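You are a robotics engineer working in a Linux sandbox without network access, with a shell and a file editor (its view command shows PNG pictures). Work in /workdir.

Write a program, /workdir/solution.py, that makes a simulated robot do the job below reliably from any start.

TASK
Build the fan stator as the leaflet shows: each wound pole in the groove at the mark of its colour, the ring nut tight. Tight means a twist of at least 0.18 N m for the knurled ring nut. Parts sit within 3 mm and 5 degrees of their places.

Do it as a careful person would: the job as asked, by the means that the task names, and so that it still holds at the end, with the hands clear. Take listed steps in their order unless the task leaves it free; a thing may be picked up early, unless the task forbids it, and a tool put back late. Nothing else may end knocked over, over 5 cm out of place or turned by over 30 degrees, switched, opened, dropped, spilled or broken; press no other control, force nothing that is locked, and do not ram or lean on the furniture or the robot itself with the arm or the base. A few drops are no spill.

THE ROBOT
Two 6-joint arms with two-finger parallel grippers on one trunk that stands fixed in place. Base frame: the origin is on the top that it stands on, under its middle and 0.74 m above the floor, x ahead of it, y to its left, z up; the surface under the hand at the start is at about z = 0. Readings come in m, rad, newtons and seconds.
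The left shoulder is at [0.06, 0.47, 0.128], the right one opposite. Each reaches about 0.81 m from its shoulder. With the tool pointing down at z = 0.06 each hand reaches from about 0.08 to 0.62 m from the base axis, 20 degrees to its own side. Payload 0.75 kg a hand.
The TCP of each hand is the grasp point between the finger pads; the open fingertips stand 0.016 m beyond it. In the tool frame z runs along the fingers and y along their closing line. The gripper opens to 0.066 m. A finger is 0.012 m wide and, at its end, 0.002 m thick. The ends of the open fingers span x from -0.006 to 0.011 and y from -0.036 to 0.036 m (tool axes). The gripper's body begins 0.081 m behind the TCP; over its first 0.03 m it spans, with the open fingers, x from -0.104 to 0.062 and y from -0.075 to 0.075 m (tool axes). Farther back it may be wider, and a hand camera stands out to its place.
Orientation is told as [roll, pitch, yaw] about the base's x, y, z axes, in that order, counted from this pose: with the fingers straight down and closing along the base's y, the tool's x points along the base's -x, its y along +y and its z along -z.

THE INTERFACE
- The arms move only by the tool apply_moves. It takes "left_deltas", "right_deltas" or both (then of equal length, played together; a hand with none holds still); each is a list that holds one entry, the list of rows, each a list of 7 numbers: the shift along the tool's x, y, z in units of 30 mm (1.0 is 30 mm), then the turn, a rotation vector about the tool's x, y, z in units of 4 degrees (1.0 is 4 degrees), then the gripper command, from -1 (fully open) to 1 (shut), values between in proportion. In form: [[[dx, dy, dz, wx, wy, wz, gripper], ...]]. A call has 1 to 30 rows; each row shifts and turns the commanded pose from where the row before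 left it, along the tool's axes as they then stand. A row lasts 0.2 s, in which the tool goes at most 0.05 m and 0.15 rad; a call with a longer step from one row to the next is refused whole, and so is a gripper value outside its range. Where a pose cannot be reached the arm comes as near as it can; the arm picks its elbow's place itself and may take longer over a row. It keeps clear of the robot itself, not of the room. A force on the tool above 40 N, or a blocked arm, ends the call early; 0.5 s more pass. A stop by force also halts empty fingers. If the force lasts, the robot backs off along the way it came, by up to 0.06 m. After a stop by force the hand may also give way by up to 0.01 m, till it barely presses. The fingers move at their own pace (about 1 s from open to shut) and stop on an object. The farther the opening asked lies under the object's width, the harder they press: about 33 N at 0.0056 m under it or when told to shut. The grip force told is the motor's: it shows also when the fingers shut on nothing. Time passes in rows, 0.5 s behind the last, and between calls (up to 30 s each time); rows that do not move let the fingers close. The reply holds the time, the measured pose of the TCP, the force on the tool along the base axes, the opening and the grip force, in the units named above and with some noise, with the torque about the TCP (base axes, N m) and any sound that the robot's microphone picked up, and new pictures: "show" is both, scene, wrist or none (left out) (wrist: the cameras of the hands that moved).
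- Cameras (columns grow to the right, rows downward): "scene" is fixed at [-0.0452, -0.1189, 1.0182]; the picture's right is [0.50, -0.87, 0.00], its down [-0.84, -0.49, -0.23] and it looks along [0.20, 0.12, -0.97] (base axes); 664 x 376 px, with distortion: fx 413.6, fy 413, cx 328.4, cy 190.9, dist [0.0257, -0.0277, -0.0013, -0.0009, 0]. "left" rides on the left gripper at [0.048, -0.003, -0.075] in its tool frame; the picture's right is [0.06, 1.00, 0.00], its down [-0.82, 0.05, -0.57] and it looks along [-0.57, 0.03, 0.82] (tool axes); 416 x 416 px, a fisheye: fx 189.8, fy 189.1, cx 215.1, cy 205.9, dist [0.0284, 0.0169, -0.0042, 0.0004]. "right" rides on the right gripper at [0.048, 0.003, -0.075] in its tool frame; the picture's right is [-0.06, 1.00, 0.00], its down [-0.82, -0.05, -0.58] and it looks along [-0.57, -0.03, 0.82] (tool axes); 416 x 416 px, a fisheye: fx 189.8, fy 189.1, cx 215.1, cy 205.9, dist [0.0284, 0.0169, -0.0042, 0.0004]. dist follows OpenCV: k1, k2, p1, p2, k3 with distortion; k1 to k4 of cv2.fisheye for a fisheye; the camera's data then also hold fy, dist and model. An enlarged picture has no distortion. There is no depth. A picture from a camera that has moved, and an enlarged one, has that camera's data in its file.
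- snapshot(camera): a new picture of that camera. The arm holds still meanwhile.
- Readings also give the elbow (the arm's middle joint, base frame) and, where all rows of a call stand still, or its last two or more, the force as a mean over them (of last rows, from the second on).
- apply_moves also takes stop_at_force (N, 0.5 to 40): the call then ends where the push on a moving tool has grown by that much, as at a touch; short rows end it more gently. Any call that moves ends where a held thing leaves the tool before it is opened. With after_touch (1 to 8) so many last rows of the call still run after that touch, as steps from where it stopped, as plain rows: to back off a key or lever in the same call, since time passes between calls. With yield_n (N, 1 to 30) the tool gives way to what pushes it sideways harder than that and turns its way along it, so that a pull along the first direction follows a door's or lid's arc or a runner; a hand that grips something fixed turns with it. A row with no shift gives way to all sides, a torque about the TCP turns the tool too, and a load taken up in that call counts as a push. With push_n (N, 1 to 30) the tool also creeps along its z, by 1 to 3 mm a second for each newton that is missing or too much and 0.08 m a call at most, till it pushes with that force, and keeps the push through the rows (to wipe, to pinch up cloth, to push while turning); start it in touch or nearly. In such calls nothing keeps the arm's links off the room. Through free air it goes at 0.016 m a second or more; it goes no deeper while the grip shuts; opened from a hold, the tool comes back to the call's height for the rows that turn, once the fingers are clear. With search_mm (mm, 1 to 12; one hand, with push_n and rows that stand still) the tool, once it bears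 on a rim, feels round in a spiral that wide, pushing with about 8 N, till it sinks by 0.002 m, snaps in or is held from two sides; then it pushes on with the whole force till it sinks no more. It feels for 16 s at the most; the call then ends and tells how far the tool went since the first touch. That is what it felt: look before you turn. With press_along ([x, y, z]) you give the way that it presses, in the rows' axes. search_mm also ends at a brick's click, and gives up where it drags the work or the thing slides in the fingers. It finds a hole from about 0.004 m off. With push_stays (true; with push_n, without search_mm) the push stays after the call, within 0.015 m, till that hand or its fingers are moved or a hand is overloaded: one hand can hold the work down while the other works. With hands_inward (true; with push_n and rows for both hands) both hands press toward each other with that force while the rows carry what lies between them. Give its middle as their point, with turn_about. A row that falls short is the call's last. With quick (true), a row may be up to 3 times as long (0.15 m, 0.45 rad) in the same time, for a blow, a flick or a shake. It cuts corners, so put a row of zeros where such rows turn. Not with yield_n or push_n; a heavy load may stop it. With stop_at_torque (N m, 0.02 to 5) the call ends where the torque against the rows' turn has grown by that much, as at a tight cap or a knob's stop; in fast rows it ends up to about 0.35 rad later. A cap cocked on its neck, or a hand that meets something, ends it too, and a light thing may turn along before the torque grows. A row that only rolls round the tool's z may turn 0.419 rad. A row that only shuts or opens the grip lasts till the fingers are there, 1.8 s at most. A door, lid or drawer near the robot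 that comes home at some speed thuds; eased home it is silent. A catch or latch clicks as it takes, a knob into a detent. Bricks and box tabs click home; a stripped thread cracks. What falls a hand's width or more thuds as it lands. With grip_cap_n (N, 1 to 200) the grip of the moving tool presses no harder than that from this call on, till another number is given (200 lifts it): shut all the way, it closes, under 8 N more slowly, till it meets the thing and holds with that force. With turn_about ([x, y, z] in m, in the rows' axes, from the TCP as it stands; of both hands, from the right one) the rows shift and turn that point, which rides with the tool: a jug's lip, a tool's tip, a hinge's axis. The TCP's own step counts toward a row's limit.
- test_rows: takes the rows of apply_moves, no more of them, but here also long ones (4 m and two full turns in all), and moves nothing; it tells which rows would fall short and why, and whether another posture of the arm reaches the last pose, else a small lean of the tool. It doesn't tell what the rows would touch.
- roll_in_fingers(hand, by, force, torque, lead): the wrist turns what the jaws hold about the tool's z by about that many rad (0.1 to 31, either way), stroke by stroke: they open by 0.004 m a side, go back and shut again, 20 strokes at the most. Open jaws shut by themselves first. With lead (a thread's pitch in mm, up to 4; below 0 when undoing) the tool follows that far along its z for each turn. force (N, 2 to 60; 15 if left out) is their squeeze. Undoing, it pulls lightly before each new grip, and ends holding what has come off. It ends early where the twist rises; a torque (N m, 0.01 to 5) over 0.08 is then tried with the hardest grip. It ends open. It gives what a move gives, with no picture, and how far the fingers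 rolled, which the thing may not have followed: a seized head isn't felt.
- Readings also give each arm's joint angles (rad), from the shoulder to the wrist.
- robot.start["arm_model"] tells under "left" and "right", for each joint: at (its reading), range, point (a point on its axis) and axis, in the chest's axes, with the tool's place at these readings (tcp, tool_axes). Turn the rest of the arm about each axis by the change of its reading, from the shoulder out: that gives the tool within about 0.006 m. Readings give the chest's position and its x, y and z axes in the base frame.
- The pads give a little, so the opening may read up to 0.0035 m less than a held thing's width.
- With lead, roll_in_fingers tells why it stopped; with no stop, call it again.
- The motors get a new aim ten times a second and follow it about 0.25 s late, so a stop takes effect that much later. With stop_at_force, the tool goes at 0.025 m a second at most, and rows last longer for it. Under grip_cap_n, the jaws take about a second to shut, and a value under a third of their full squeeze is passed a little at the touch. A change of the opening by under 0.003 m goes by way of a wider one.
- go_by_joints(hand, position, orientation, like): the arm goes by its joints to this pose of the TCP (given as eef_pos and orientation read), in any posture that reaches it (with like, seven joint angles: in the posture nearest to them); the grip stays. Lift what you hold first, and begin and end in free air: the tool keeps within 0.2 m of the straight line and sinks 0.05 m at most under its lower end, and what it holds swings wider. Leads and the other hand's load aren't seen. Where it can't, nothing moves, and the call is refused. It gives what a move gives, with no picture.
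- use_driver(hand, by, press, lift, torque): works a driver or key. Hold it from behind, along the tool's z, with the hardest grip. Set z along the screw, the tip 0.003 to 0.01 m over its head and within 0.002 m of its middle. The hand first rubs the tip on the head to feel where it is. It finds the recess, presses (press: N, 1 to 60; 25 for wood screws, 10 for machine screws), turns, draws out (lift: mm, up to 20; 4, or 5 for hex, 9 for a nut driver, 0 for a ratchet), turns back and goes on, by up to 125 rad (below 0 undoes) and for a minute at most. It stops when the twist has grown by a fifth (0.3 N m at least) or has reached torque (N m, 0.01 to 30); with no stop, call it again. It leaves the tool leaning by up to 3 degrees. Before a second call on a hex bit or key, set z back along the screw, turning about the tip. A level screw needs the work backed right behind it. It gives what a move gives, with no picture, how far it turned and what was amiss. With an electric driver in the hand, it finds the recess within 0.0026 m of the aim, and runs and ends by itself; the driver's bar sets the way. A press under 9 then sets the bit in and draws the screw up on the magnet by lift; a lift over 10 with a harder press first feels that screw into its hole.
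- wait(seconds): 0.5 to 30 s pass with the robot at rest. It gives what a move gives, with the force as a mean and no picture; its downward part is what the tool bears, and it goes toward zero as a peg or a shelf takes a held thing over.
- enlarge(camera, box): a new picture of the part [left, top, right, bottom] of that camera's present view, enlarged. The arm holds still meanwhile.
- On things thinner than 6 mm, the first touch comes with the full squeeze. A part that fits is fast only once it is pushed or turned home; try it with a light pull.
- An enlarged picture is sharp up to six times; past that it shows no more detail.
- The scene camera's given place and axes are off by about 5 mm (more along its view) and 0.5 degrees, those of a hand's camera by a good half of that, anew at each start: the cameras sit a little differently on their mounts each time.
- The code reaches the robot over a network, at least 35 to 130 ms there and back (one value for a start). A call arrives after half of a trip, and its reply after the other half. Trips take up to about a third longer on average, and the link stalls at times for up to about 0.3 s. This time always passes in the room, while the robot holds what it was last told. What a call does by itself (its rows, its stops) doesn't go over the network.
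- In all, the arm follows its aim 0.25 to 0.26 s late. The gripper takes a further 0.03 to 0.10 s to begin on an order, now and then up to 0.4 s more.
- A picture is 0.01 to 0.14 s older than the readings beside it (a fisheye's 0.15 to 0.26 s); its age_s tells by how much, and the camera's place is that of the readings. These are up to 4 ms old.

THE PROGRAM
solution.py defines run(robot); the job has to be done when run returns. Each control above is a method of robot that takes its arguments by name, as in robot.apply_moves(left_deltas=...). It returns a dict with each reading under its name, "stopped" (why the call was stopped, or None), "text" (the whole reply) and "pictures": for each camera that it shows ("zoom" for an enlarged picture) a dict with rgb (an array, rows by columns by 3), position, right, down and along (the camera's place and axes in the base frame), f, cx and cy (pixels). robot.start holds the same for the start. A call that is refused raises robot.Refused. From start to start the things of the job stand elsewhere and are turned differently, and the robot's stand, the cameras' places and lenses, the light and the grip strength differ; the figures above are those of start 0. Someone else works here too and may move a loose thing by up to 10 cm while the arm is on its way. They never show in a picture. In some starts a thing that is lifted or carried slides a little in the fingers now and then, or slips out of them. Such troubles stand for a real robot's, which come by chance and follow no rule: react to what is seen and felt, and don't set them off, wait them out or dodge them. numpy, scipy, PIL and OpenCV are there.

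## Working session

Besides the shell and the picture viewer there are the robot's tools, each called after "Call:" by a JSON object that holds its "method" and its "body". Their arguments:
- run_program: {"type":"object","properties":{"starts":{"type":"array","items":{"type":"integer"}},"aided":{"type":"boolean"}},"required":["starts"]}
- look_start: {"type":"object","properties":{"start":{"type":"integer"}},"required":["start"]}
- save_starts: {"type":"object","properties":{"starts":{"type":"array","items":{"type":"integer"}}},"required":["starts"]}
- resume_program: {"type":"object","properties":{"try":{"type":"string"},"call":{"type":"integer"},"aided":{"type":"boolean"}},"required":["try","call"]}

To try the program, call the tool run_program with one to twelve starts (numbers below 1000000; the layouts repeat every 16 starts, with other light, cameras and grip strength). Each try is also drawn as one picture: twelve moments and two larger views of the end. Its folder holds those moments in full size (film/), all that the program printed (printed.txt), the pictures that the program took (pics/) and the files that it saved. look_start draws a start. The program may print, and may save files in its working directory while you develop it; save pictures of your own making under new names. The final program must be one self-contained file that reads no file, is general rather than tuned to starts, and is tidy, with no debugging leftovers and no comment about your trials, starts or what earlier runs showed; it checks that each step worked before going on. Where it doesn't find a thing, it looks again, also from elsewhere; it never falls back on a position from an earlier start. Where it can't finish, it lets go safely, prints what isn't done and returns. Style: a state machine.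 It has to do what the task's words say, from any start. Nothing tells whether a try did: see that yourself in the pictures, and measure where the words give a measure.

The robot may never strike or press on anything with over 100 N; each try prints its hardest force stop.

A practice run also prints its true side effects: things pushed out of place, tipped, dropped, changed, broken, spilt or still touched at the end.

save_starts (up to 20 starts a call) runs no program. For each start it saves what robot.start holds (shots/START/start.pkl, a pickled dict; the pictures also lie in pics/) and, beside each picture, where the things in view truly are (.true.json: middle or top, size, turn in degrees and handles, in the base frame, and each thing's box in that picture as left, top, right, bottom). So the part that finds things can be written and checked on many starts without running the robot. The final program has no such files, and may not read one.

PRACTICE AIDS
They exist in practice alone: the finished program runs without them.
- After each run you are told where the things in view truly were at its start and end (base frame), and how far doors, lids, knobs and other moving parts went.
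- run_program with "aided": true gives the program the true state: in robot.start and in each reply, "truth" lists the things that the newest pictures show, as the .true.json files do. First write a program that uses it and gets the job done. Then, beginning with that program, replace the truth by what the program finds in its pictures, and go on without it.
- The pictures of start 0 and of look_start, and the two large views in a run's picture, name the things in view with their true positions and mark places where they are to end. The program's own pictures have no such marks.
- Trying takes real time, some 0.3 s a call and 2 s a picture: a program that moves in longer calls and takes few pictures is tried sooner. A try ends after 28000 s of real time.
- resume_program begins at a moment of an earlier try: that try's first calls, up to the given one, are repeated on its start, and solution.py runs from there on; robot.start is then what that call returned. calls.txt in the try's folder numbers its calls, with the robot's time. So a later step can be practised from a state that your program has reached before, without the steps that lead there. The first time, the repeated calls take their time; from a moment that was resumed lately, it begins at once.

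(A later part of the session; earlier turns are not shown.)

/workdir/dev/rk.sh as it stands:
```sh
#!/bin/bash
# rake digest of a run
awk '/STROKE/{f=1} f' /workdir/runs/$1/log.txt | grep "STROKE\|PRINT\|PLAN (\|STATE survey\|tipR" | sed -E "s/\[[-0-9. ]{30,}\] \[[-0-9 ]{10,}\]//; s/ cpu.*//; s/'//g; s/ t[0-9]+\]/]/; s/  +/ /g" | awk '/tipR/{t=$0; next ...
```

```bash
cd /workdir && for s in 112 113 114 115 116 117 125 126 141 142 157 158; do echo "== $s: $(grep -c 'STATE choose' runs/070_start$s/log.txt) chooses, $(grep -c 'STATE put_aside' runs/070_start$s/log.txt) put_aside, $(grep -c 'STATE survey' runs/070_start$s/log.txt) surveys, $(grep -c 'STATE rake' runs/070_start$s/log.txt) rake, $(grep -c 'STATE straighten' runs/070_start$s/log.txt) straighten, $(grep -c 'STATE recover' runs/070_start$s/log.txt) recover, $(grep -c 'no result' runs/070_start$s/log.txt) exc, maxcpu $(grep -o 'cpu [0-9.]*' runs/070_start$s/log.txt | cut -c5- | sort -n | tail -1)"; done; dev/rk.sh 070_start126 150 | head -70
```

```text
== 112: 24 chooses, 2 put_aside, 1 surveys, 0 rake, 0 straighten, 0 recover, 0 exc, maxcpu 6.7
== 113: 15 chooses, 0 put_aside, 1 surveys, 0 rake, 3 straighten, 0 recover, 0 exc, maxcpu 7.1
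== 114: 14 chooses, 0 put_aside, 1 surveys, 0 rake, 0 straighten, 0 recover, 0 exc, maxcpu 4.1
== 115: 14 chooses, 0 put_aside, 1 surveys, 0 rake, 0 straighten, 0 recover, 0 exc, maxcpu 3.9
== 116: 15 chooses, 0 put_aside, 1 surveys, 0 rake, 0 straighten, 0 recover, 0 exc, maxcpu 3.6
== 117: 16 chooses, 0 put_aside, 1 surveys, 0 rake, 0 straighten, 0 recover, 0 exc, maxcpu 4.1
== 125: 25 chooses, 2 put_aside, 1 surveys, 2 rake, 0 straighten, 0 recover, 0 exc, maxcpu 21.3
== 126: 31 chooses, 7 put_aside, 1 surveys, 7 rake, 0 straighten, 2 recover, 0 exc, maxcpu 22.8
== 141: 21 chooses, 4 put_aside, 1 surveys, 4 rake, 0 straighten, 0 recover, 0 exc, maxcpu 5.1
== 142: 27 chooses, 2 put_aside, 1 surveys, 6 rake, 0 straighten, 0 recover, 0 exc, maxcpu 14.9
== 157: 28 chooses, 3 put_aside, 1 surveys, 2 rake, 0 straighten, 0 recover, 0 exc, maxcpu 26.6
== 158: 25 chooses, 2 put_aside, 1 surveys, 3 rake, 0 straighten, 1 recover, 0 exc, maxcpu 14.3
[435] STROKE blue pole slope 16 tip R 0.850 z 0.045 top R 0.842..0.855 z 0.045 [1.179 1.219 0.529 0.066 0.103 -1.639]
[435] PLAN (3.6, right, connection ring, [245 -232 13], up, [-0.0 0.0 1.0], z, [-0.1 0.7 -0.7], y, [-1 -0 0], [-0 2 7], op 66, , (stand, [246 -212 35]
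[458] STROKE blue pole slope 16 tip R 0.850 z 0.045 top R 0.842..0.855 z 0.045 [1.179 1.219 0.529 0.066 0.103 -1.639]
[458] PLAN (0.1, right, connection ring, [252 -210 32], up, [0.2 -1.0 0.0], z, [0.0 1.0 -0.0], y, [0 0 1], [0 -21 5], op 24, , seat)
[468] STROKE blue pole slope 16 tip R 0.853 z 0.045 top R 0.842..0.855 z 0.045 [1.182 1.214 0.537 0.039 0.099 -1.611]
[470] tipR 852.3 z 96.5 [([0.373, 0.318, 0.023], 0)]
[472] STROKE blue pole slope 16 tip R 0.853 z 0.047 top R 0.841..0.855 z 0.047 [1.182 1.218 0.524 0.036 0.109 -1.607]
[477] tipR 795.5 z 84.6 [([0.374, 0.32, 0.023], 0)]
[480] STROKE blue pole slope 17 tip R 0.853 z 0.048 top R 0.843..0.857 z 0.046 [1.184 1.217 0.522 0.027 0.120 -1.598]
[481] tipR 851.0 z 87.4 [([0.374, 0.32, 0.023], 0)]
[483] STROKE blue pole slope 16 tip R 0.853 z 0.047 top R 0.843..0.857 z 0.046 [1.184 1.216 0.534 0.032 0.101 -1.603]
[488] tipR 796.5 z 85.2 [([0.359, 0.289, 0.012], 90)]
[491] STROKE blue pole slope 23 tip R 0.844 z 0.030 top R 0.812..0.832 z 0.034 [1.181 1.206 0.509 0.029 0.258 -1.602]
[492] tipR 841.0 z 66.9 [([0.359, 0.289, 0.012], 90)]
[494] STROKE blue pole slope 22 tip R 0.844 z 0.030 top R 0.812..0.832 z 0.033 [1.181 1.194 0.548 0.035 0.213 -1.608]
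[503] tipR 785.1 z 70.8 [([0.344, 0.255, 0.012], 90)]
[515] STROKE blue pole slope 38 tip R 0.786 z 0.027 top R 0.767..0.778 z 0.034 [1.177 1.003 0.722 0.023 0.509 -1.600]
[515] PLAN (0.7, right, connection ring, [294 89 34], up, [1.0 -0.1 0.0], z, [-0.9 0.5 -0.0], y, [0 0 1], [18 -11 5], op 24, , seat)
[538] PLAN (9.9, right, blue pole, [348 252 13], up, [0.3 1.0 0.0], z, [-0.9 -0.3 -0.4], y, [-0 0 1], [46 1 22], op 66, ROUGH 46, (stand, [96 -137 12]
[541] PLAN (10.1, right, blue pole, [348 252 12], up, [0.3 1.0 -0.0], z, [-0.9 -0.3 -0.4], y, [-0 0 1], [49 3 24], op 66, ROUGH 44, (stand, [96 -137 1
[556] PRINT An arm was held up: stopped in row 6 (right hand): the held thing left the tool; the commanded pose is now the measured one 
[556] PRINT The blue pole has slipped out of the fingers. 
[561] PLAN (10.1, right, blue pole, [386 215 23], up, [-1.0 -0.1 0.0], z, [0.4 0.8 0.4], y, [-0 0 -1], [21 4 17], op 66, ROUGH 22, (stand, [271 -212 2
[564] STROKE blue pole slope 40 tip R 0.781 z 0.027 top R 0.759..0.768 z 0.039 [1.144 0.996 0.718 -0.029 0.547 -1.534]
[564] PLAN (0.5, right, connection ring, [218 101 34], up, [0.9 0.5 -0.0], z, [-1.0 -0.3 0.0], y, [0 -0 -1], [20 5 5], op 24, , seat)
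[574] STROKE blue pole slope 40 tip R 0.781 z 0.027 top R 0.759..0.768 z 0.039 [1.142 0.995 0.718 -0.025 0.548 -1.538]
[576] tipR 778.9 z 66.5 []
[578] STROKE blue pole slope 37 tip R 0.782 z 0.032 top R 0.759..0.768 z 0.043 [1.143 0.958 0.803 -0.031 0.456 -1.533]
[580] tipR 799.5 z 74.8 []
[598] PLAN (7.6, right, blue pole, [367 175 15], up, [-1.0 0.1 -0.0], z, [0.7 0.6 0.3], y, [-0 -0 1], [23 4 17], op 66, ROUGH 22, (stand, [221 88 27],
[621] PLAN (1.9, right, blue pole, [170 94 28], up, [-1.0 -0.1 -0.0], z, [1.0 -0.3 0.0], y, [0 0 1], [49 -1 22], op 59, , (stand, [221 88 27], [-1.0 0
[643] PLAN (4.1, right, blue pole, [223 88 27], up, [-1.0 -0.1 -0.0], z, [0.7 0.0 -0.7], y, [-0 -1 -0], [33 0 12], op 32, , (stand, [246 -212 31], [0.
[664] PLAN (0.7, right, blue pole, [247 -214 30], up, [0.0 0.0 1.0], z, [0.0 0.0 -1.0], y, [-0 -1 0], [47 0 32], op 26, , seat)
[700] PLAN (2.6, right, connection ring, [309 113 34], up, [0.1 1.0 -0.0], z, [0.2 -1.0 -0.0], y, [1 0 0], [0 -2 5], op 66, , (stand, [271 88 35], [0.
[704] PLAN (2.7, right, connection ring, [309 112 33], up, [-1.0 -0.2 0.0], z, [0.9 -0.3 -0.0], y, [0 1 0], [2 -1 5], op 66, , (stand, [96 -137 27], [
[725] PLAN (3.7, right, connection ring, [96 -135 25], up, [1.0 -0.0 -0.0], z, [-0.7 0.3 -0.7], y, [-0 -1 0], [-2 1 7], op 66, , (stand, [96 -137 5], 
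[745] PLAN (1.5, right, connection ring, [95 -137 5], up, [-0.0 -0.0 1.0], z, [0.0 0.0 -1.0], y, [1 -1 0], [0 0 3], op 66, , seat)
[783] PLAN (0.6, right, ring nut, [257 -306 15], up, [0.0 -0.0 1.0], z, [0.0 0.0 -1.0], y, [-1 -0 0], [1 -3 4], op 42, , seat)
[896] PRINT The stator is built, and the ring nut is tight with 0.33 N m. 
```

```bash
cd /workdir; for s in 141 157 125 158; do echo "=== $s"; dev/rk.sh 070_start$s 150 | head -32; done
```

```text
=== 141
[385] STROKE blue pole slope 18 tip R 0.847 z 0.041 top R 0.820..0.837 z 0.045 [1.294 1.206 0.539 -0.110 0.141 -1.457]
[385] PLAN (3.6, right, connection ring, [327 -237 16], up, [0.0 -0.0 1.0], z, [-0.1 0.7 -0.7], y, [-1 -0 0], [-0 2 7], op 66, , (stand, [318 -232 35]
[405] STROKE blue pole slope 18 tip R 0.847 z 0.041 top R 0.820..0.837 z 0.045 [1.294 1.206 0.539 -0.110 0.141 -1.457]
[405] PLAN (0.5, right, connection ring, [317 -231 37], up, [0.2 1.0 -0.0], z, [-0.3 -1.0 0.0], y, [0 0 1], [5 20 5], op 24, , seat)
[415] STROKE blue pole slope 17 tip R 0.845 z 0.042 top R 0.820..0.837 z 0.045 [1.297 1.205 0.546 -0.144 0.126 -1.422]
[417] tipR 843.8 z 84.6 [([0.3, 0.315, 0.023], 0)]
[419] STROKE blue pole slope 18 tip R 0.845 z 0.040 top R 0.819..0.836 z 0.044 [1.279 1.213 0.524 -0.008 0.157 1.579]
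[426] tipR 786.3 z 77.4 [([0.288, 0.283, 0.02], 57)]
[442] STROKE blue pole slope 36 tip R 0.786 z 0.042 top R 0.769..0.793 z 0.038 [1.300 0.958 0.784 -0.031 0.457 -1.533]
[442] PLAN (0.8, right, connection ring, [251 128 32], up, [0.8 0.6 0.0], z, [-0.5 -0.9 0.0], y, [0 0 1], [10 18 5], op 24, , seat)
[466] STROKE blue pole slope 36 tip R 0.786 z 0.042 top R 0.769..0.793 z 0.038 [1.300 0.958 0.784 -0.031 0.457 -1.533]
[466] PLAN (0.8, right, connection ring, [245 118 34], up, [0.9 0.4 0.0], z, [-1.0 0.0 -0.0], y, [0 0 1], [21 -0 5], op 24, , seat)
[490] PLAN (6.4, right, blue pole, [283 285 19], up, [0.2 -0.8 0.5], z, [-0.2 -0.0 -1.0], y, [1 0 -0], [47 1 34], op 66, ROUGH 17, (stand, [118 -82 23
[514] PLAN (1.0, right, blue pole, [139 127 21], up, [0.0 0.0 1.0], z, [-0.3 0.0 -1.0], y, [-0 -1 0], [46 0 34], op 26, , seat)
=== 157
[514] STROKE blue pole slope 19 tip R 0.847 z 0.040 top R 0.821..0.838 z 0.044 [1.283 1.212 0.525 -0.028 0.156 1.600]
[514] PLAN (3.6, right, connection ring, [328 -239 13], up, [0.0 -0.0 1.0], z, [-0.1 0.7 -0.7], y, [-1 -0 0], [-0 2 7], op 66, , (stand, [320 -232 35]
[534] STROKE blue pole slope 19 tip R 0.847 z 0.040 top R 0.821..0.838 z 0.044 [1.283 1.212 0.525 -0.028 0.156 1.600]
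[534] PLAN (0.1, right, connection ring, [325 -220 33], up, [0.2 -1.0 -0.0], z, [0.0 1.0 -0.0], y, [0 0 1], [0 -21 5], op 24, , seat)
[543] STROKE blue pole slope 19 tip R 0.847 z 0.040 top R 0.821..0.838 z 0.044 [1.283 1.214 0.522 -0.030 0.158 1.602]
[545] tipR 844.1 z 82.9 [([0.3, 0.315, 0.023], 0)]
[547] STROKE blue pole slope 18 tip R 0.846 z 0.040 top R 0.819..0.836 z 0.044 [1.282 1.206 0.545 -0.037 0.134 1.609]
[552] tipR 788.0 z 83.0 [([0.288, 0.283, 0.021], 54)]
[569] PLAN (6.2, right, blue pole, [285 286 16], up, [0.2 -0.8 0.6], z, [-0.1 -0.0 -1.0], y, [1 0 -0], [46 7 37], op 66, ROUGH 15, (stand, [120 -32 23
[572] PLAN (6.3, right, blue pole, [286 287 18], up, [0.2 -0.8 0.6], z, [-0.1 -0.1 -1.0], y, [1 0 -0], [47 -1 37], op 66, ROUGH 16, (stand, [120 -32 2
[596] PLAN (0.7, right, blue pole, [115 -31 20], up, [0.0 0.0 1.0], z, [0.0 0.0 -1.0], y, [-0 -1 0], [47 0 32], op 26, , seat)
[643] PLAN (2.4, right, connection ring, [142 97 23], up, [0.9 0.5 -0.0], z, [-0.9 -0.3 -0.0], y, [0 -1 0], [-2 -1 5], op 66, , (stand, [120 -107 27],
[667] PLAN (1.6, right, connection ring, [117 -109 22], up, [0.8 0.6 0.0], z, [-0.8 -0.6 -0.0], y, [1 -1 0], [-2 -1 5], op 66, , (stand, [120 -107 27]
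[688] PLAN (1.8, right, connection ring, [117 -110 22], up, [0.5 -0.9 -0.0], z, [-0.8 0.6 -0.0], y, [1 1 -0], [-2 1 5], op 66, , (stand, [120 -107 27]
[712] PLAN (3.6, right, connection ring, [119 -107 21], up, [0.8 -0.6 -0.0], z, [-0.6 0.5 -0.7], y, [-1 -1 0], [-2 1 7], op 66, , (stand, [120 -107 5]
[735] PLAN (1.5, right, connection ring, [117 -106 2], up, [-0.0 0.0 1.0], z, [0.0 0.0 -1.0], y, [-1 -0 0], [0 0 3], op 66, , seat)
[768] PLAN (0.9, right, ring nut, [356 -391 15], up, [-0.0 0.5 0.9], z, [0.0 0.0 -1.0], y, [1 -0 0], [1 3 4], op 42, , seat)
[896] PRINT The stator is built, and the ring nut is tight with 0.31 N m. 
=== 125
[448] STROKE blue pole slope 19 tip R 0.845 z 0.039 top R 0.818..0.835 z 0.043 [1.293 1.209 0.516 -0.082 0.187 -1.485]
[448] PLAN (3.8, right, connection ring, [328 -239 14], up, [0.0 -0.0 1.0], z, [0.7 -0.3 -0.7], y, [0 1 0], [2 -1 7], op 66, , (stand, [319 -232 35], 
[468] STROKE blue pole slope 19 tip R 0.845 z 0.039 top R 0.818..0.835 z 0.043 [1.293 1.209 0.516 -0.082 0.187 -1.485]
[468] PLAN (0.5, right, connection ring, [316 -232 35], up, [-0.0 1.0 0.0], z, [-0.0 -1.0 0.0], y, [0 0 1], [0 21 5], op 24, , seat)
[478] STROKE blue pole slope 18 tip R 0.844 z 0.039 top R 0.818..0.835 z 0.043 [1.279 1.213 0.525 -0.012 0.155 1.584]
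[480] tipR 841.6 z 82.2 [([0.3, 0.315, 0.023], 0)]
[482] STROKE blue pole slope 19 tip R 0.843 z 0.041 top R 0.818..0.835 z 0.044 [1.279 1.211 0.520 -0.010 0.172 1.581]
[487] tipR 784.2 z 81.6 [([0.288, 0.283, 0.021], 53)]
[503] PLAN (6.2, right, blue pole, [285 287 20], up, [0.1 -0.8 0.6], z, [-0.1 -0.1 -1.0], y, [1 0 -0], [47 5 34], op 66, ROUGH 15, (stand, [119 -32 23
[527] PLAN (0.7, right, blue pole, [116 -29 21], up, [0.0 0.0 1.0], z, [0.0 0.0 -1.0], y, [-0 -1 0], [47 0 32], op 26, , seat)
[572] PLAN (1.9, right, connection ring, [141 95 22], up, [-0.9 0.5 0.0], z, [0.9 -0.3 -0.0], y, [-0 -1 0], [2 -1 5], op 66, , (stand, [119 -32 27], [
[595] PLAN (4.3, right, connection ring, [116 -38 17], up, [-0.9 0.3 0.0], z, [0.7 0.0 -0.7], y, [0 1 0], [2 0 7], op 66, , (stand, [119 -82 5], [0.0 
[617] PLAN (1.6, right, connection ring, [119 -86 1], up, [-0.0 0.0 1.0], z, [0.0 0.0 -1.0], y, [1 0 0], [0 0 3], op 66, , seat)
[651] PLAN (0.6, right, ring nut, [358 -389 17], up, [-0.1 0.5 0.9], z, [0.0 0.0 -1.0], y, [1 -1 0], [2 3 4], op 42, , seat)
[817] PRINT The stator is built, and the ring nut is tight with 0.31 N m. 
=== 158
[391] STROKE blue pole slope 16 tip R 0.847 z 0.045 top R 0.840..0.853 z 0.044 [1.179 1.202 0.556 0.069 0.101 -1.642]
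[391] PLAN (3.5, right, connection ring, [246 -230 13], up, [-0.0 0.0 1.0], z, [0.7 -0.3 -0.7], y, [0 1 0], [2 -1 7], op 66, , (stand, [246 -212 35], 
[411] STROKE blue pole slope 16 tip R 0.847 z 0.045 top R 0.840..0.853 z 0.044 [1.179 1.202 0.556 0.069 0.101 -1.642]
[411] PLAN (0.5, right, connection ring, [245 -213 34], up, [-0.4 0.9 0.0], z, [0.5 -0.9 0.0], y, [0 0 -1], [-11 18 5], op 24, , seat)
[414] STROKE blue pole slope 16 tip R 0.847 z 0.045 top R 0.840..0.853 z 0.044 [1.179 1.202 0.556 0.069 0.101 -1.642]
[414] PLAN (0.5, right, connection ring, [245 -213 34], up, [-0.3 1.0 -0.0], z, [0.3 -1.0 0.0], y, [0 0 1], [-5 20 5], op 24, , seat)
[423] STROKE blue pole slope 17 tip R 0.844 z 0.046 top R 0.840..0.853 z 0.044 [1.176 1.194 0.563 0.087 0.111 -1.660]
[425] tipR 843.6 z 88.1 [([0.373, 0.318, 0.023], 0)]
[427] STROKE blue pole slope 17 tip R 0.846 z 0.046 top R 0.840..0.853 z 0.045 [1.176 1.217 0.524 0.080 0.118 -1.653]
[432] tipR 791.0 z 87.7 [([0.359, 0.287, 0.012], 90)]
[435] STROKE blue pole slope 22 tip R 0.837 z 0.030 top R 0.808..0.828 z 0.034 [1.174 1.206 0.516 0.055 0.242 -1.630]
[436] tipR 834.6 z 70.7 [([0.359, 0.287, 0.012], 90)]
[438] STROKE blue pole slope 23 tip R 0.835 z 0.028 top R 0.808..0.828 z 0.032 [1.174 1.194 0.538 0.056 0.241 -1.630]
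[447] tipR 775.3 z 73.7 [([0.347, 0.251, 0.012], 90)]
[459] PLAN (8.9, right, blue pole, [350 247 12], up, [0.3 1.0 -0.0], z, [-0.9 -0.3 -0.2], y, [-0 0 1], [45 4 21], op 66, ROUGH 47, (stand, [96 -137 12
[469] PRINT An arm was held up: out of reach 
[483] PLAN (4.1, right, blue pole, [198 215 19], up, [0.3 1.0 -0.0], z, [-0.9 -0.5 0.0], y, [0 0 1], [44 -1 22], op 59, , (stand, [71 -112 12], [0.3 1
[504] PLAN (4.2, right, blue pole, [72 -112 13], up, [0.3 0.9 0.0], z, [-0.0 -0.7 -0.7], y, [-1 0 0], [47 -2 38], op 28, , (stand, [71 -112 23], [0.0 
[524] PLAN (0.7, right, blue pole, [70 -110 23], up, [0.0 -0.0 1.0], z, [0.0 0.0 -1.0], y, [-0 -1 0], [47 0 32], op 26, , seat)
[567] PLAN (4.7, right, connection ring, [238 78 34], up, [-0.5 0.9 -0.0], z, [0.1 -0.7 -0.7], y, [1 0 0], [0 -2 7], op 66, , (stand, [246 88 13], [0.
[570] PLAN (2.3, right, connection ring, [239 77 33], up, [-1.0 0.1 -0.0], z, [0.9 0.3 -0.0], y, [0 -1 -0], [2 1 5], op 66, , (stand, [96 -137 27], [-
[591] PLAN (3.6, right, connection ring, [96 -137 24], up, [0.4 0.9 -0.0], z, [-0.1 -0.7 -0.7], y, [1 -0 0], [-0 -2 7], op 66, , (stand, [96 -137 5], 
[612] PLAN (1.6, right, connection ring, [95 -138 4], up, [-0.0 0.0 1.0], z, [0.0 0.0 -1.0], y, [1 0 0], [0 0 3], op 66, , seat)
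[640] PLAN (0.6, right, ring nut, [257 -306 16], up, [-0.0 0.0 1.0], z, [0.0 0.0 -1.0], y, [0 1 0], [-3 0 4], op 42, , seat)
[762] PRINT The stator is built, and the ring nut is tight with 0.30 N m. 
```

```bash
cd /workdir && for s in 112 113; do echo "=== $s"; grep "PLAN\|PRINT\|SEATINGS\|STATE put_aside\|STATE straighten\|STATE lose" runs/070_start$s/log.txt | sed -E "s/'//g; s/ t[0-9]+\]/]/; s/  +/ /g; s/ real.*//" | cut -c1-230; done
```

```text
=== 112
[72] PLAN (0.0, left, red pole, [272 268 29], up, [0.0 0.0 1.0], z, [0.0 0.0 -1.0], y, [0 1 0], [47 0 32], op 26, , seat) cpu 0.1
[110] PLAN (2.6, left, red pole, [174 127 25], up, [-0.9 -0.1 0.3], z, [0.7 0.0 -0.7], y, [0 1 0], [33 0 12], op 32, , (stand, [92 116 23], [0.0 0.0 1.0])) cpu 2.1
[119] STATE put_aside
[119] STATE lose
[119] PRINT The red pole has slipped out of the fingers. 
[124] PLAN (1.5, right, red pole, [110 -77 20], up, [-1.0 0.1 -0.0], z, [1.0 -0.0 0.0], y, [0 0 -1], [50 -0 22], op 59, , (stand, [92 -84 19], [-1.0 0.0 0.0])) cpu 5.1
[147] PLAN (4.5, right, red pole, [93 -84 19], up, [-1.0 -0.1 -0.0], z, [0.7 0.0 -0.7], y, [0 1 0], [33 0 12], op 32, , (stand, [92 -84 23], [0.0 0.0 1.0])) cpu 1.1
[169] PLAN (0.5, right, red pole, [93 -84 23], up, [-0.0 0.0 1.0], z, [0.0 0.0 -1.0], y, [-0 -1 0], [47 0 32], op 26, , seat) cpu 0.3
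[194] PLAN (1.6, left, red pole, [117 135 11], up, [0.3 1.0 0.0], z, [-0.3 -1.0 0.0], y, [0 -0 -1], [46 -3 22], op 59, , (stand, [92 116 12], [0.3 1.0 0.0])) cpu 6.7
[215] PLAN (4.1, left, red pole, [93 116 11], up, [0.3 0.9 -0.0], z, [-0.0 -0.7 -0.7], y, [-1 0 0], [47 -2 38], op 28, , (stand, [92 116 23], [0.0 0.0 1.0])) cpu 1.1
[236] PLAN (0.0, left, red pole, [91 116 21], up, [0.0 0.0 1.0], z, [0.0 0.0 -1.0], y, [0 1 0], [47 0 32], op 26, , seat) cpu 0.1
[261] PLAN (0.7, right, yellow pole, [224 -343 23], up, [-0.0 0.0 1.0], z, [0.0 0.0 -1.0], y, [-0 -1 0], [47 0 32], op 26, , seat) cpu 0.1
[270] STATE put_aside
[270] STATE lose
[270] PRINT The yellow pole has slipped out of the fingers. 
[277] PLAN (2.0, left, yellow pole, [282 128 15], up, [0.3 0.9 0.2], z, [-0.3 -1.0 0.0], y, [0 -0 -1], [46 -3 22], op 59, , (stand, [92 116 12], [0.3 1.0 0.0])) cpu 4.9
[298] PLAN (3.6, left, yellow pole, [91 117 12], up, [0.3 0.9 0.0], z, [-0.0 -0.9 -0.5], y, [1 -0 0], [47 -3 39], op 28, , (stand, [92 116 23], [0.0 0.0 1.0])) cpu 0.9
[318] PLAN (0.2, left, yellow pole, [91 115 24], up, [-0.0 -0.0 1.0], z, [0.0 0.0 -1.0], y, [0 1 0], [47 0 32], op 26, , seat) cpu 0.1
[343] PLAN (2.0, left, yellow pole, [99 339 11], up, [0.3 -1.0 0.0], z, [0.0 1.0 -0.0], y, [-0 -0 -1], [46 3 22], op 59, , (stand, [92 166 12], [0.3 -1.0 0.0])) cpu 5.4
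[364] PLAN (5.4, right, yellow pole, [92 167 11], up, [0.3 -1.0 -0.0], z, [0.0 0.7 -0.7], y, [1 -0 -0], [47 2 38], op 28, , (stand, [67 116 23], [0.0 0.0 1.0])) cpu 0.7
[386] PLAN (0.2, left, yellow pole, [66 120 22], up, [0.0 -0.0 1.0], z, [0.0 0.0 -1.0], y, [0 1 0], [47 0 32], op 26, , seat) cpu 0.1
[419] PLAN (4.7, right, yellow pole, [150 -376 14], up, [0.3 0.9 0.0], z, [-0.0 -1.0 0.3], y, [-1 0 0], [40 -0 15], op 52, , (stand, [242 -209 20], [0.3 1.0 0.0])) cpu 2.7
[442] PLAN (4.9, right, yellow pole, [245 -210 21], up, [0.3 1.0 -0.0], z, [-0.0 -0.9 -0.5], y, [1 -0 0], [47 -3 39], op 28, , (stand, [92 -84 23], [0.0 0.0 1.0])) cpu 0.7
[462] PLAN (0.8, left, yellow pole, [91 -83 22], up, [0.0 -0.0 1.0], z, [0.0 0.0 -1.0], y, [-0 -1 0], [47 0 32], op 26, , seat) cpu 0.2
[488] PLAN (0.2, left, blue pole, [220 240 30], up, [-0.0 -0.0 1.0], z, [0.0 0.0 -1.0], y, [0 1 0], [47 0 32], op 26, , seat) cpu 0.3
[517] PLAN (0.2, left, blue pole, [272 356 29], up, [0.0 -0.0 1.0], z, [0.0 0.0 -1.0], y, [0 1 0], [47 0 32], op 26, , seat) cpu 0.2
[543] PLAN (0.8, right, blue pole, [142 -184 31], up, [0.0 -0.0 1.0], z, [0.0 0.0 -1.0], y, [0 1 0], [47 0 32], op 26, , seat) cpu 0.1
[584] SEATINGS [(red, [0.1], [0.1]), (yel, [0.6], [-0.4]), (red, [0.8], [0.5]), (yel, [1.2], [-0.1]), (blu, [1.2], [0.0]), (blu, [3.0], [-0.3]), (blu, [1.7], [-1.2]), (red, [1.8], [0.1]), (yel, [2.4], [-0.3])] true [-180.0, -140.0
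[584] PLAN (1.6, right, connection ring, [279 -100 14], up, [0.0 -0.0 1.0], z, [0.0 0.0 -1.0], y, [-0 1 0], [0 0 3], op 66, , seat) cpu 1.1
[612] PLAN (0.9, right, ring nut, [283 -287 15], up, [-0.0 0.5 0.9], z, [0.0 0.0 -1.0], y, [1 0 0], [-1 3 4], op 42, , seat) cpu 0.2
[722] SEATINGS [(red, [0.8], [0.1]), (yel, [2.1], [-0.5]), (con, [0.7], [0.0]), (rin, [3.1], [0.0]), (red, [1.8], [0.5]), (yel, [3.9], [-0.1]), (blu, [3.6], [0.0]), (blu, [3.9], [-0.0]), (blu, [4.6], [-1.6]), (red, [4.8], [0.1]), 
[731] SEATINGS [(rin, [1.2], [0.0]), (yel, [0.2], [0.2]), (blu, [-0.4], [0.3]), (blu, [0.1], [-0.0]), (blu, [-0.8], [-1.2]), (red, [-0.7], [0.5]), (yel, [-1.6], [-0.4])] true [-180.0, -140.0, 139.0, 60.0, 100.0, -100.0, -60.0, -21
[732] PRINT The stator is built, and the ring nut is tight with 0.32 N m. 
=== 113
[70] PLAN (0.4, left, red pole, [337 293 25], up, [0.4 -0.0 0.9], z, [-0.3 0.0 -1.0], y, [0 1 0], [46 0 34], op 26, , seat) cpu 0.2
[119] PLAN (4.3, right, red pole, [141 129 19], up, [-1.0 0.1 0.0], z, [0.7 0.0 -0.7], y, [-0 -1 -0], [33 0 12], op 32, , (stand, [195 -185 31], [0.0 0.0 1.0])) cpu 1.8
[154] PLAN (0.0, right, red pole, [193 -186 30], up, [0.0 -0.0 1.0], z, [0.0 0.0 -1.0], y, [0 1 0], [47 0 32], op 26, , seat) cpu 0.1
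[180] PLAN (1.7, left, red pole, [136 -44 12], up, [0.4 -0.9 0.0], z, [-0.3 1.0 -0.0], y, [0 0 1], [46 3 22], op 59, , (stand, [95 115 12], [0.3 -1.0 0.0])) cpu 7.1
[203] PLAN (3.8, left, red pole, [94 118 10], up, [0.3 -1.0 -0.0], z, [0.0 0.7 -0.7], y, [1 -0 -0], [47 2 38], op 28, , (stand, [95 115 23], [0.0 0.0 1.0])) cpu 1.2
[224] PLAN (1.0, right, red pole, [96 114 22], up, [0.0 0.0 1.0], z, [-0.3 0.0 -1.0], y, [-0 -1 0], [46 0 34], op 26, , seat) cpu 0.2
[252] PLAN (0.2, right, yellow pole, [166 -341 27], up, [-0.0 0.0 1.0], z, [0.0 0.0 -1.0], y, [0 1 0], [47 0 32], op 26, , seat) cpu 0.4
[294] PLAN (0.7, left, yellow pole, [186 366 30], up, [-0.0 -0.0 1.0], z, [0.0 0.0 -1.0], y, [-0 -1 0], [47 0 32], op 26, , seat) cpu 0.2
[322] PLAN (0.9, left, yellow pole, [314 223 32], up, [-0.0 0.0 1.0], z, [-0.3 0.0 -1.0], y, [0 1 0], [46 0 34], op 26, , seat) cpu 0.1
[352] PLAN (0.3, left, blue pole, [360 401 23], up, [0.0 -0.0 1.0], z, [0.0 0.0 -1.0], y, [0 1 0], [47 0 32], op 26, , seat) cpu 0.5
[380] PLAN (0.6, right, blue pole, [90 -156 21], up, [0.0 -0.0 1.0], z, [0.0 0.0 -1.0], y, [0 1 0], [47 0 32], op 26, , seat) cpu 0.3
[407] PLAN (0.7, left, blue pole, [221 262 30], up, [0.0 -0.0 1.0], z, [0.0 0.0 -1.0], y, [-0 -1 0], [47 0 32], op 26, , seat) cpu 0.1
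[450] SEATINGS [(red, [0.4], [-0.2]), (yel, [1.4], [3.8]), (blu, [1.8], [-1.0]), (red, [1.0], [-0.4]), (red, [1.3], [0.3]), (yel, [2.6], [2.4]), (blu, [1.9], [0.4]), (blu, [1.9], [0.7]), (yel, [2.1], [-0.2])] true [59.0, 100.0, 13
[450] STATE straighten
[480] SEATINGS [(red, [0.0], [-0.1]), (yel, [1.5], [3.6]), (blu, [1.2], [-0.9]), (red, [0.9], [-0.3]), (red, [1.0], [0.2]), (yel, [2.1], [2.4]), (blu, [2.9], [0.4]), (blu, [1.8], [0.6]), (yel, [1.8], [0.4])] true [59.0, 100.0, 139
[480] STATE straighten
[507] SEATINGS [(red, [0.6], [-0.1]), (yel, [1.0], [-0.1]), (blu, [1.1], [-1.0]), (red, [1.1], [-0.3]), (red, [1.0], [0.3]), (yel, [2.1], [2.5]), (blu, [3.0], [0.4]), (blu, [1.6], [0.6]), (yel, [1.4], [0.4])] true [59.0, 100.0, 13
[507] PLAN (1.6, right, connection ring, [277 -139 12], up, [0.0 0.0 1.0], z, [0.0 0.0 -1.0], y, [-1 0 0], [0 0 3], op 66, , seat) cpu 0.9
[541] PLAN (0.6, right, ring nut, [275 -207 15], up, [0.0 -0.0 1.0], z, [0.0 0.0 -1.0], y, [-1 -0 0], [2 -3 4], op 42, , seat) cpu 0.1
[666] SEATINGS [(red, [1.0], [-0.1]), (yel, [3.2], [-0.2]), (blu, [2.7], [-1.0]), (con, [4.3], [0.0]), (rin, [13.5], [0.0]), (red, [5.5], [-0.5]), (red, [4.3], [0.2]), (yel, [5.4], [2.5]), (blu, [5.4], [0.1]), (blu, [6.0], [0.6]),
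[677] SEATINGS [(yel, [0.3], [0.1]), (con, [0.1], [0.0]), (rin, [1.4], [0.0]), (red, [0.8], [-0.1]), (red, [0.0], [0.5]), (yel, [1.7], [2.8]), (blu, [1.5], [0.6]), (blu, [1.4], [0.9]), (yel, [0.6], [-0.0])] true [59.0, 99.0, 138.0
[677] STATE straighten
[705] SEATINGS [(red, [1.0], [-0.1]), (yel, [4.3], [-0.2]), (blu, [2.0], [-0.9]), (red, [2.0], [-0.4]), (red, [2.4], [-0.2]), (yel, [4.4], [-1.0]), (blu, [4.2], [0.3]), (blu, [3.8], [0.7]), (yel, [3.6], [-0.1])] true [59.0, 99.0, 
[714] SEATINGS [(yel, [1.6], [-0.2]), (con, [-0.4], [0.0]), (rin, [2.6], [0.0]), (yel, [0.9], [-0.7]), (blu, [0.6], [0.4]), (blu, [0.4], [0.7]), (yel, [0.5], [0.1])] true [59.0, 99.0, 138.0, 179.0, -21.0, -101.0, -61.0, -141.0, 20
[715] PRINT The stator is built, and the ring nut is tight with 0.29 N m. 
```

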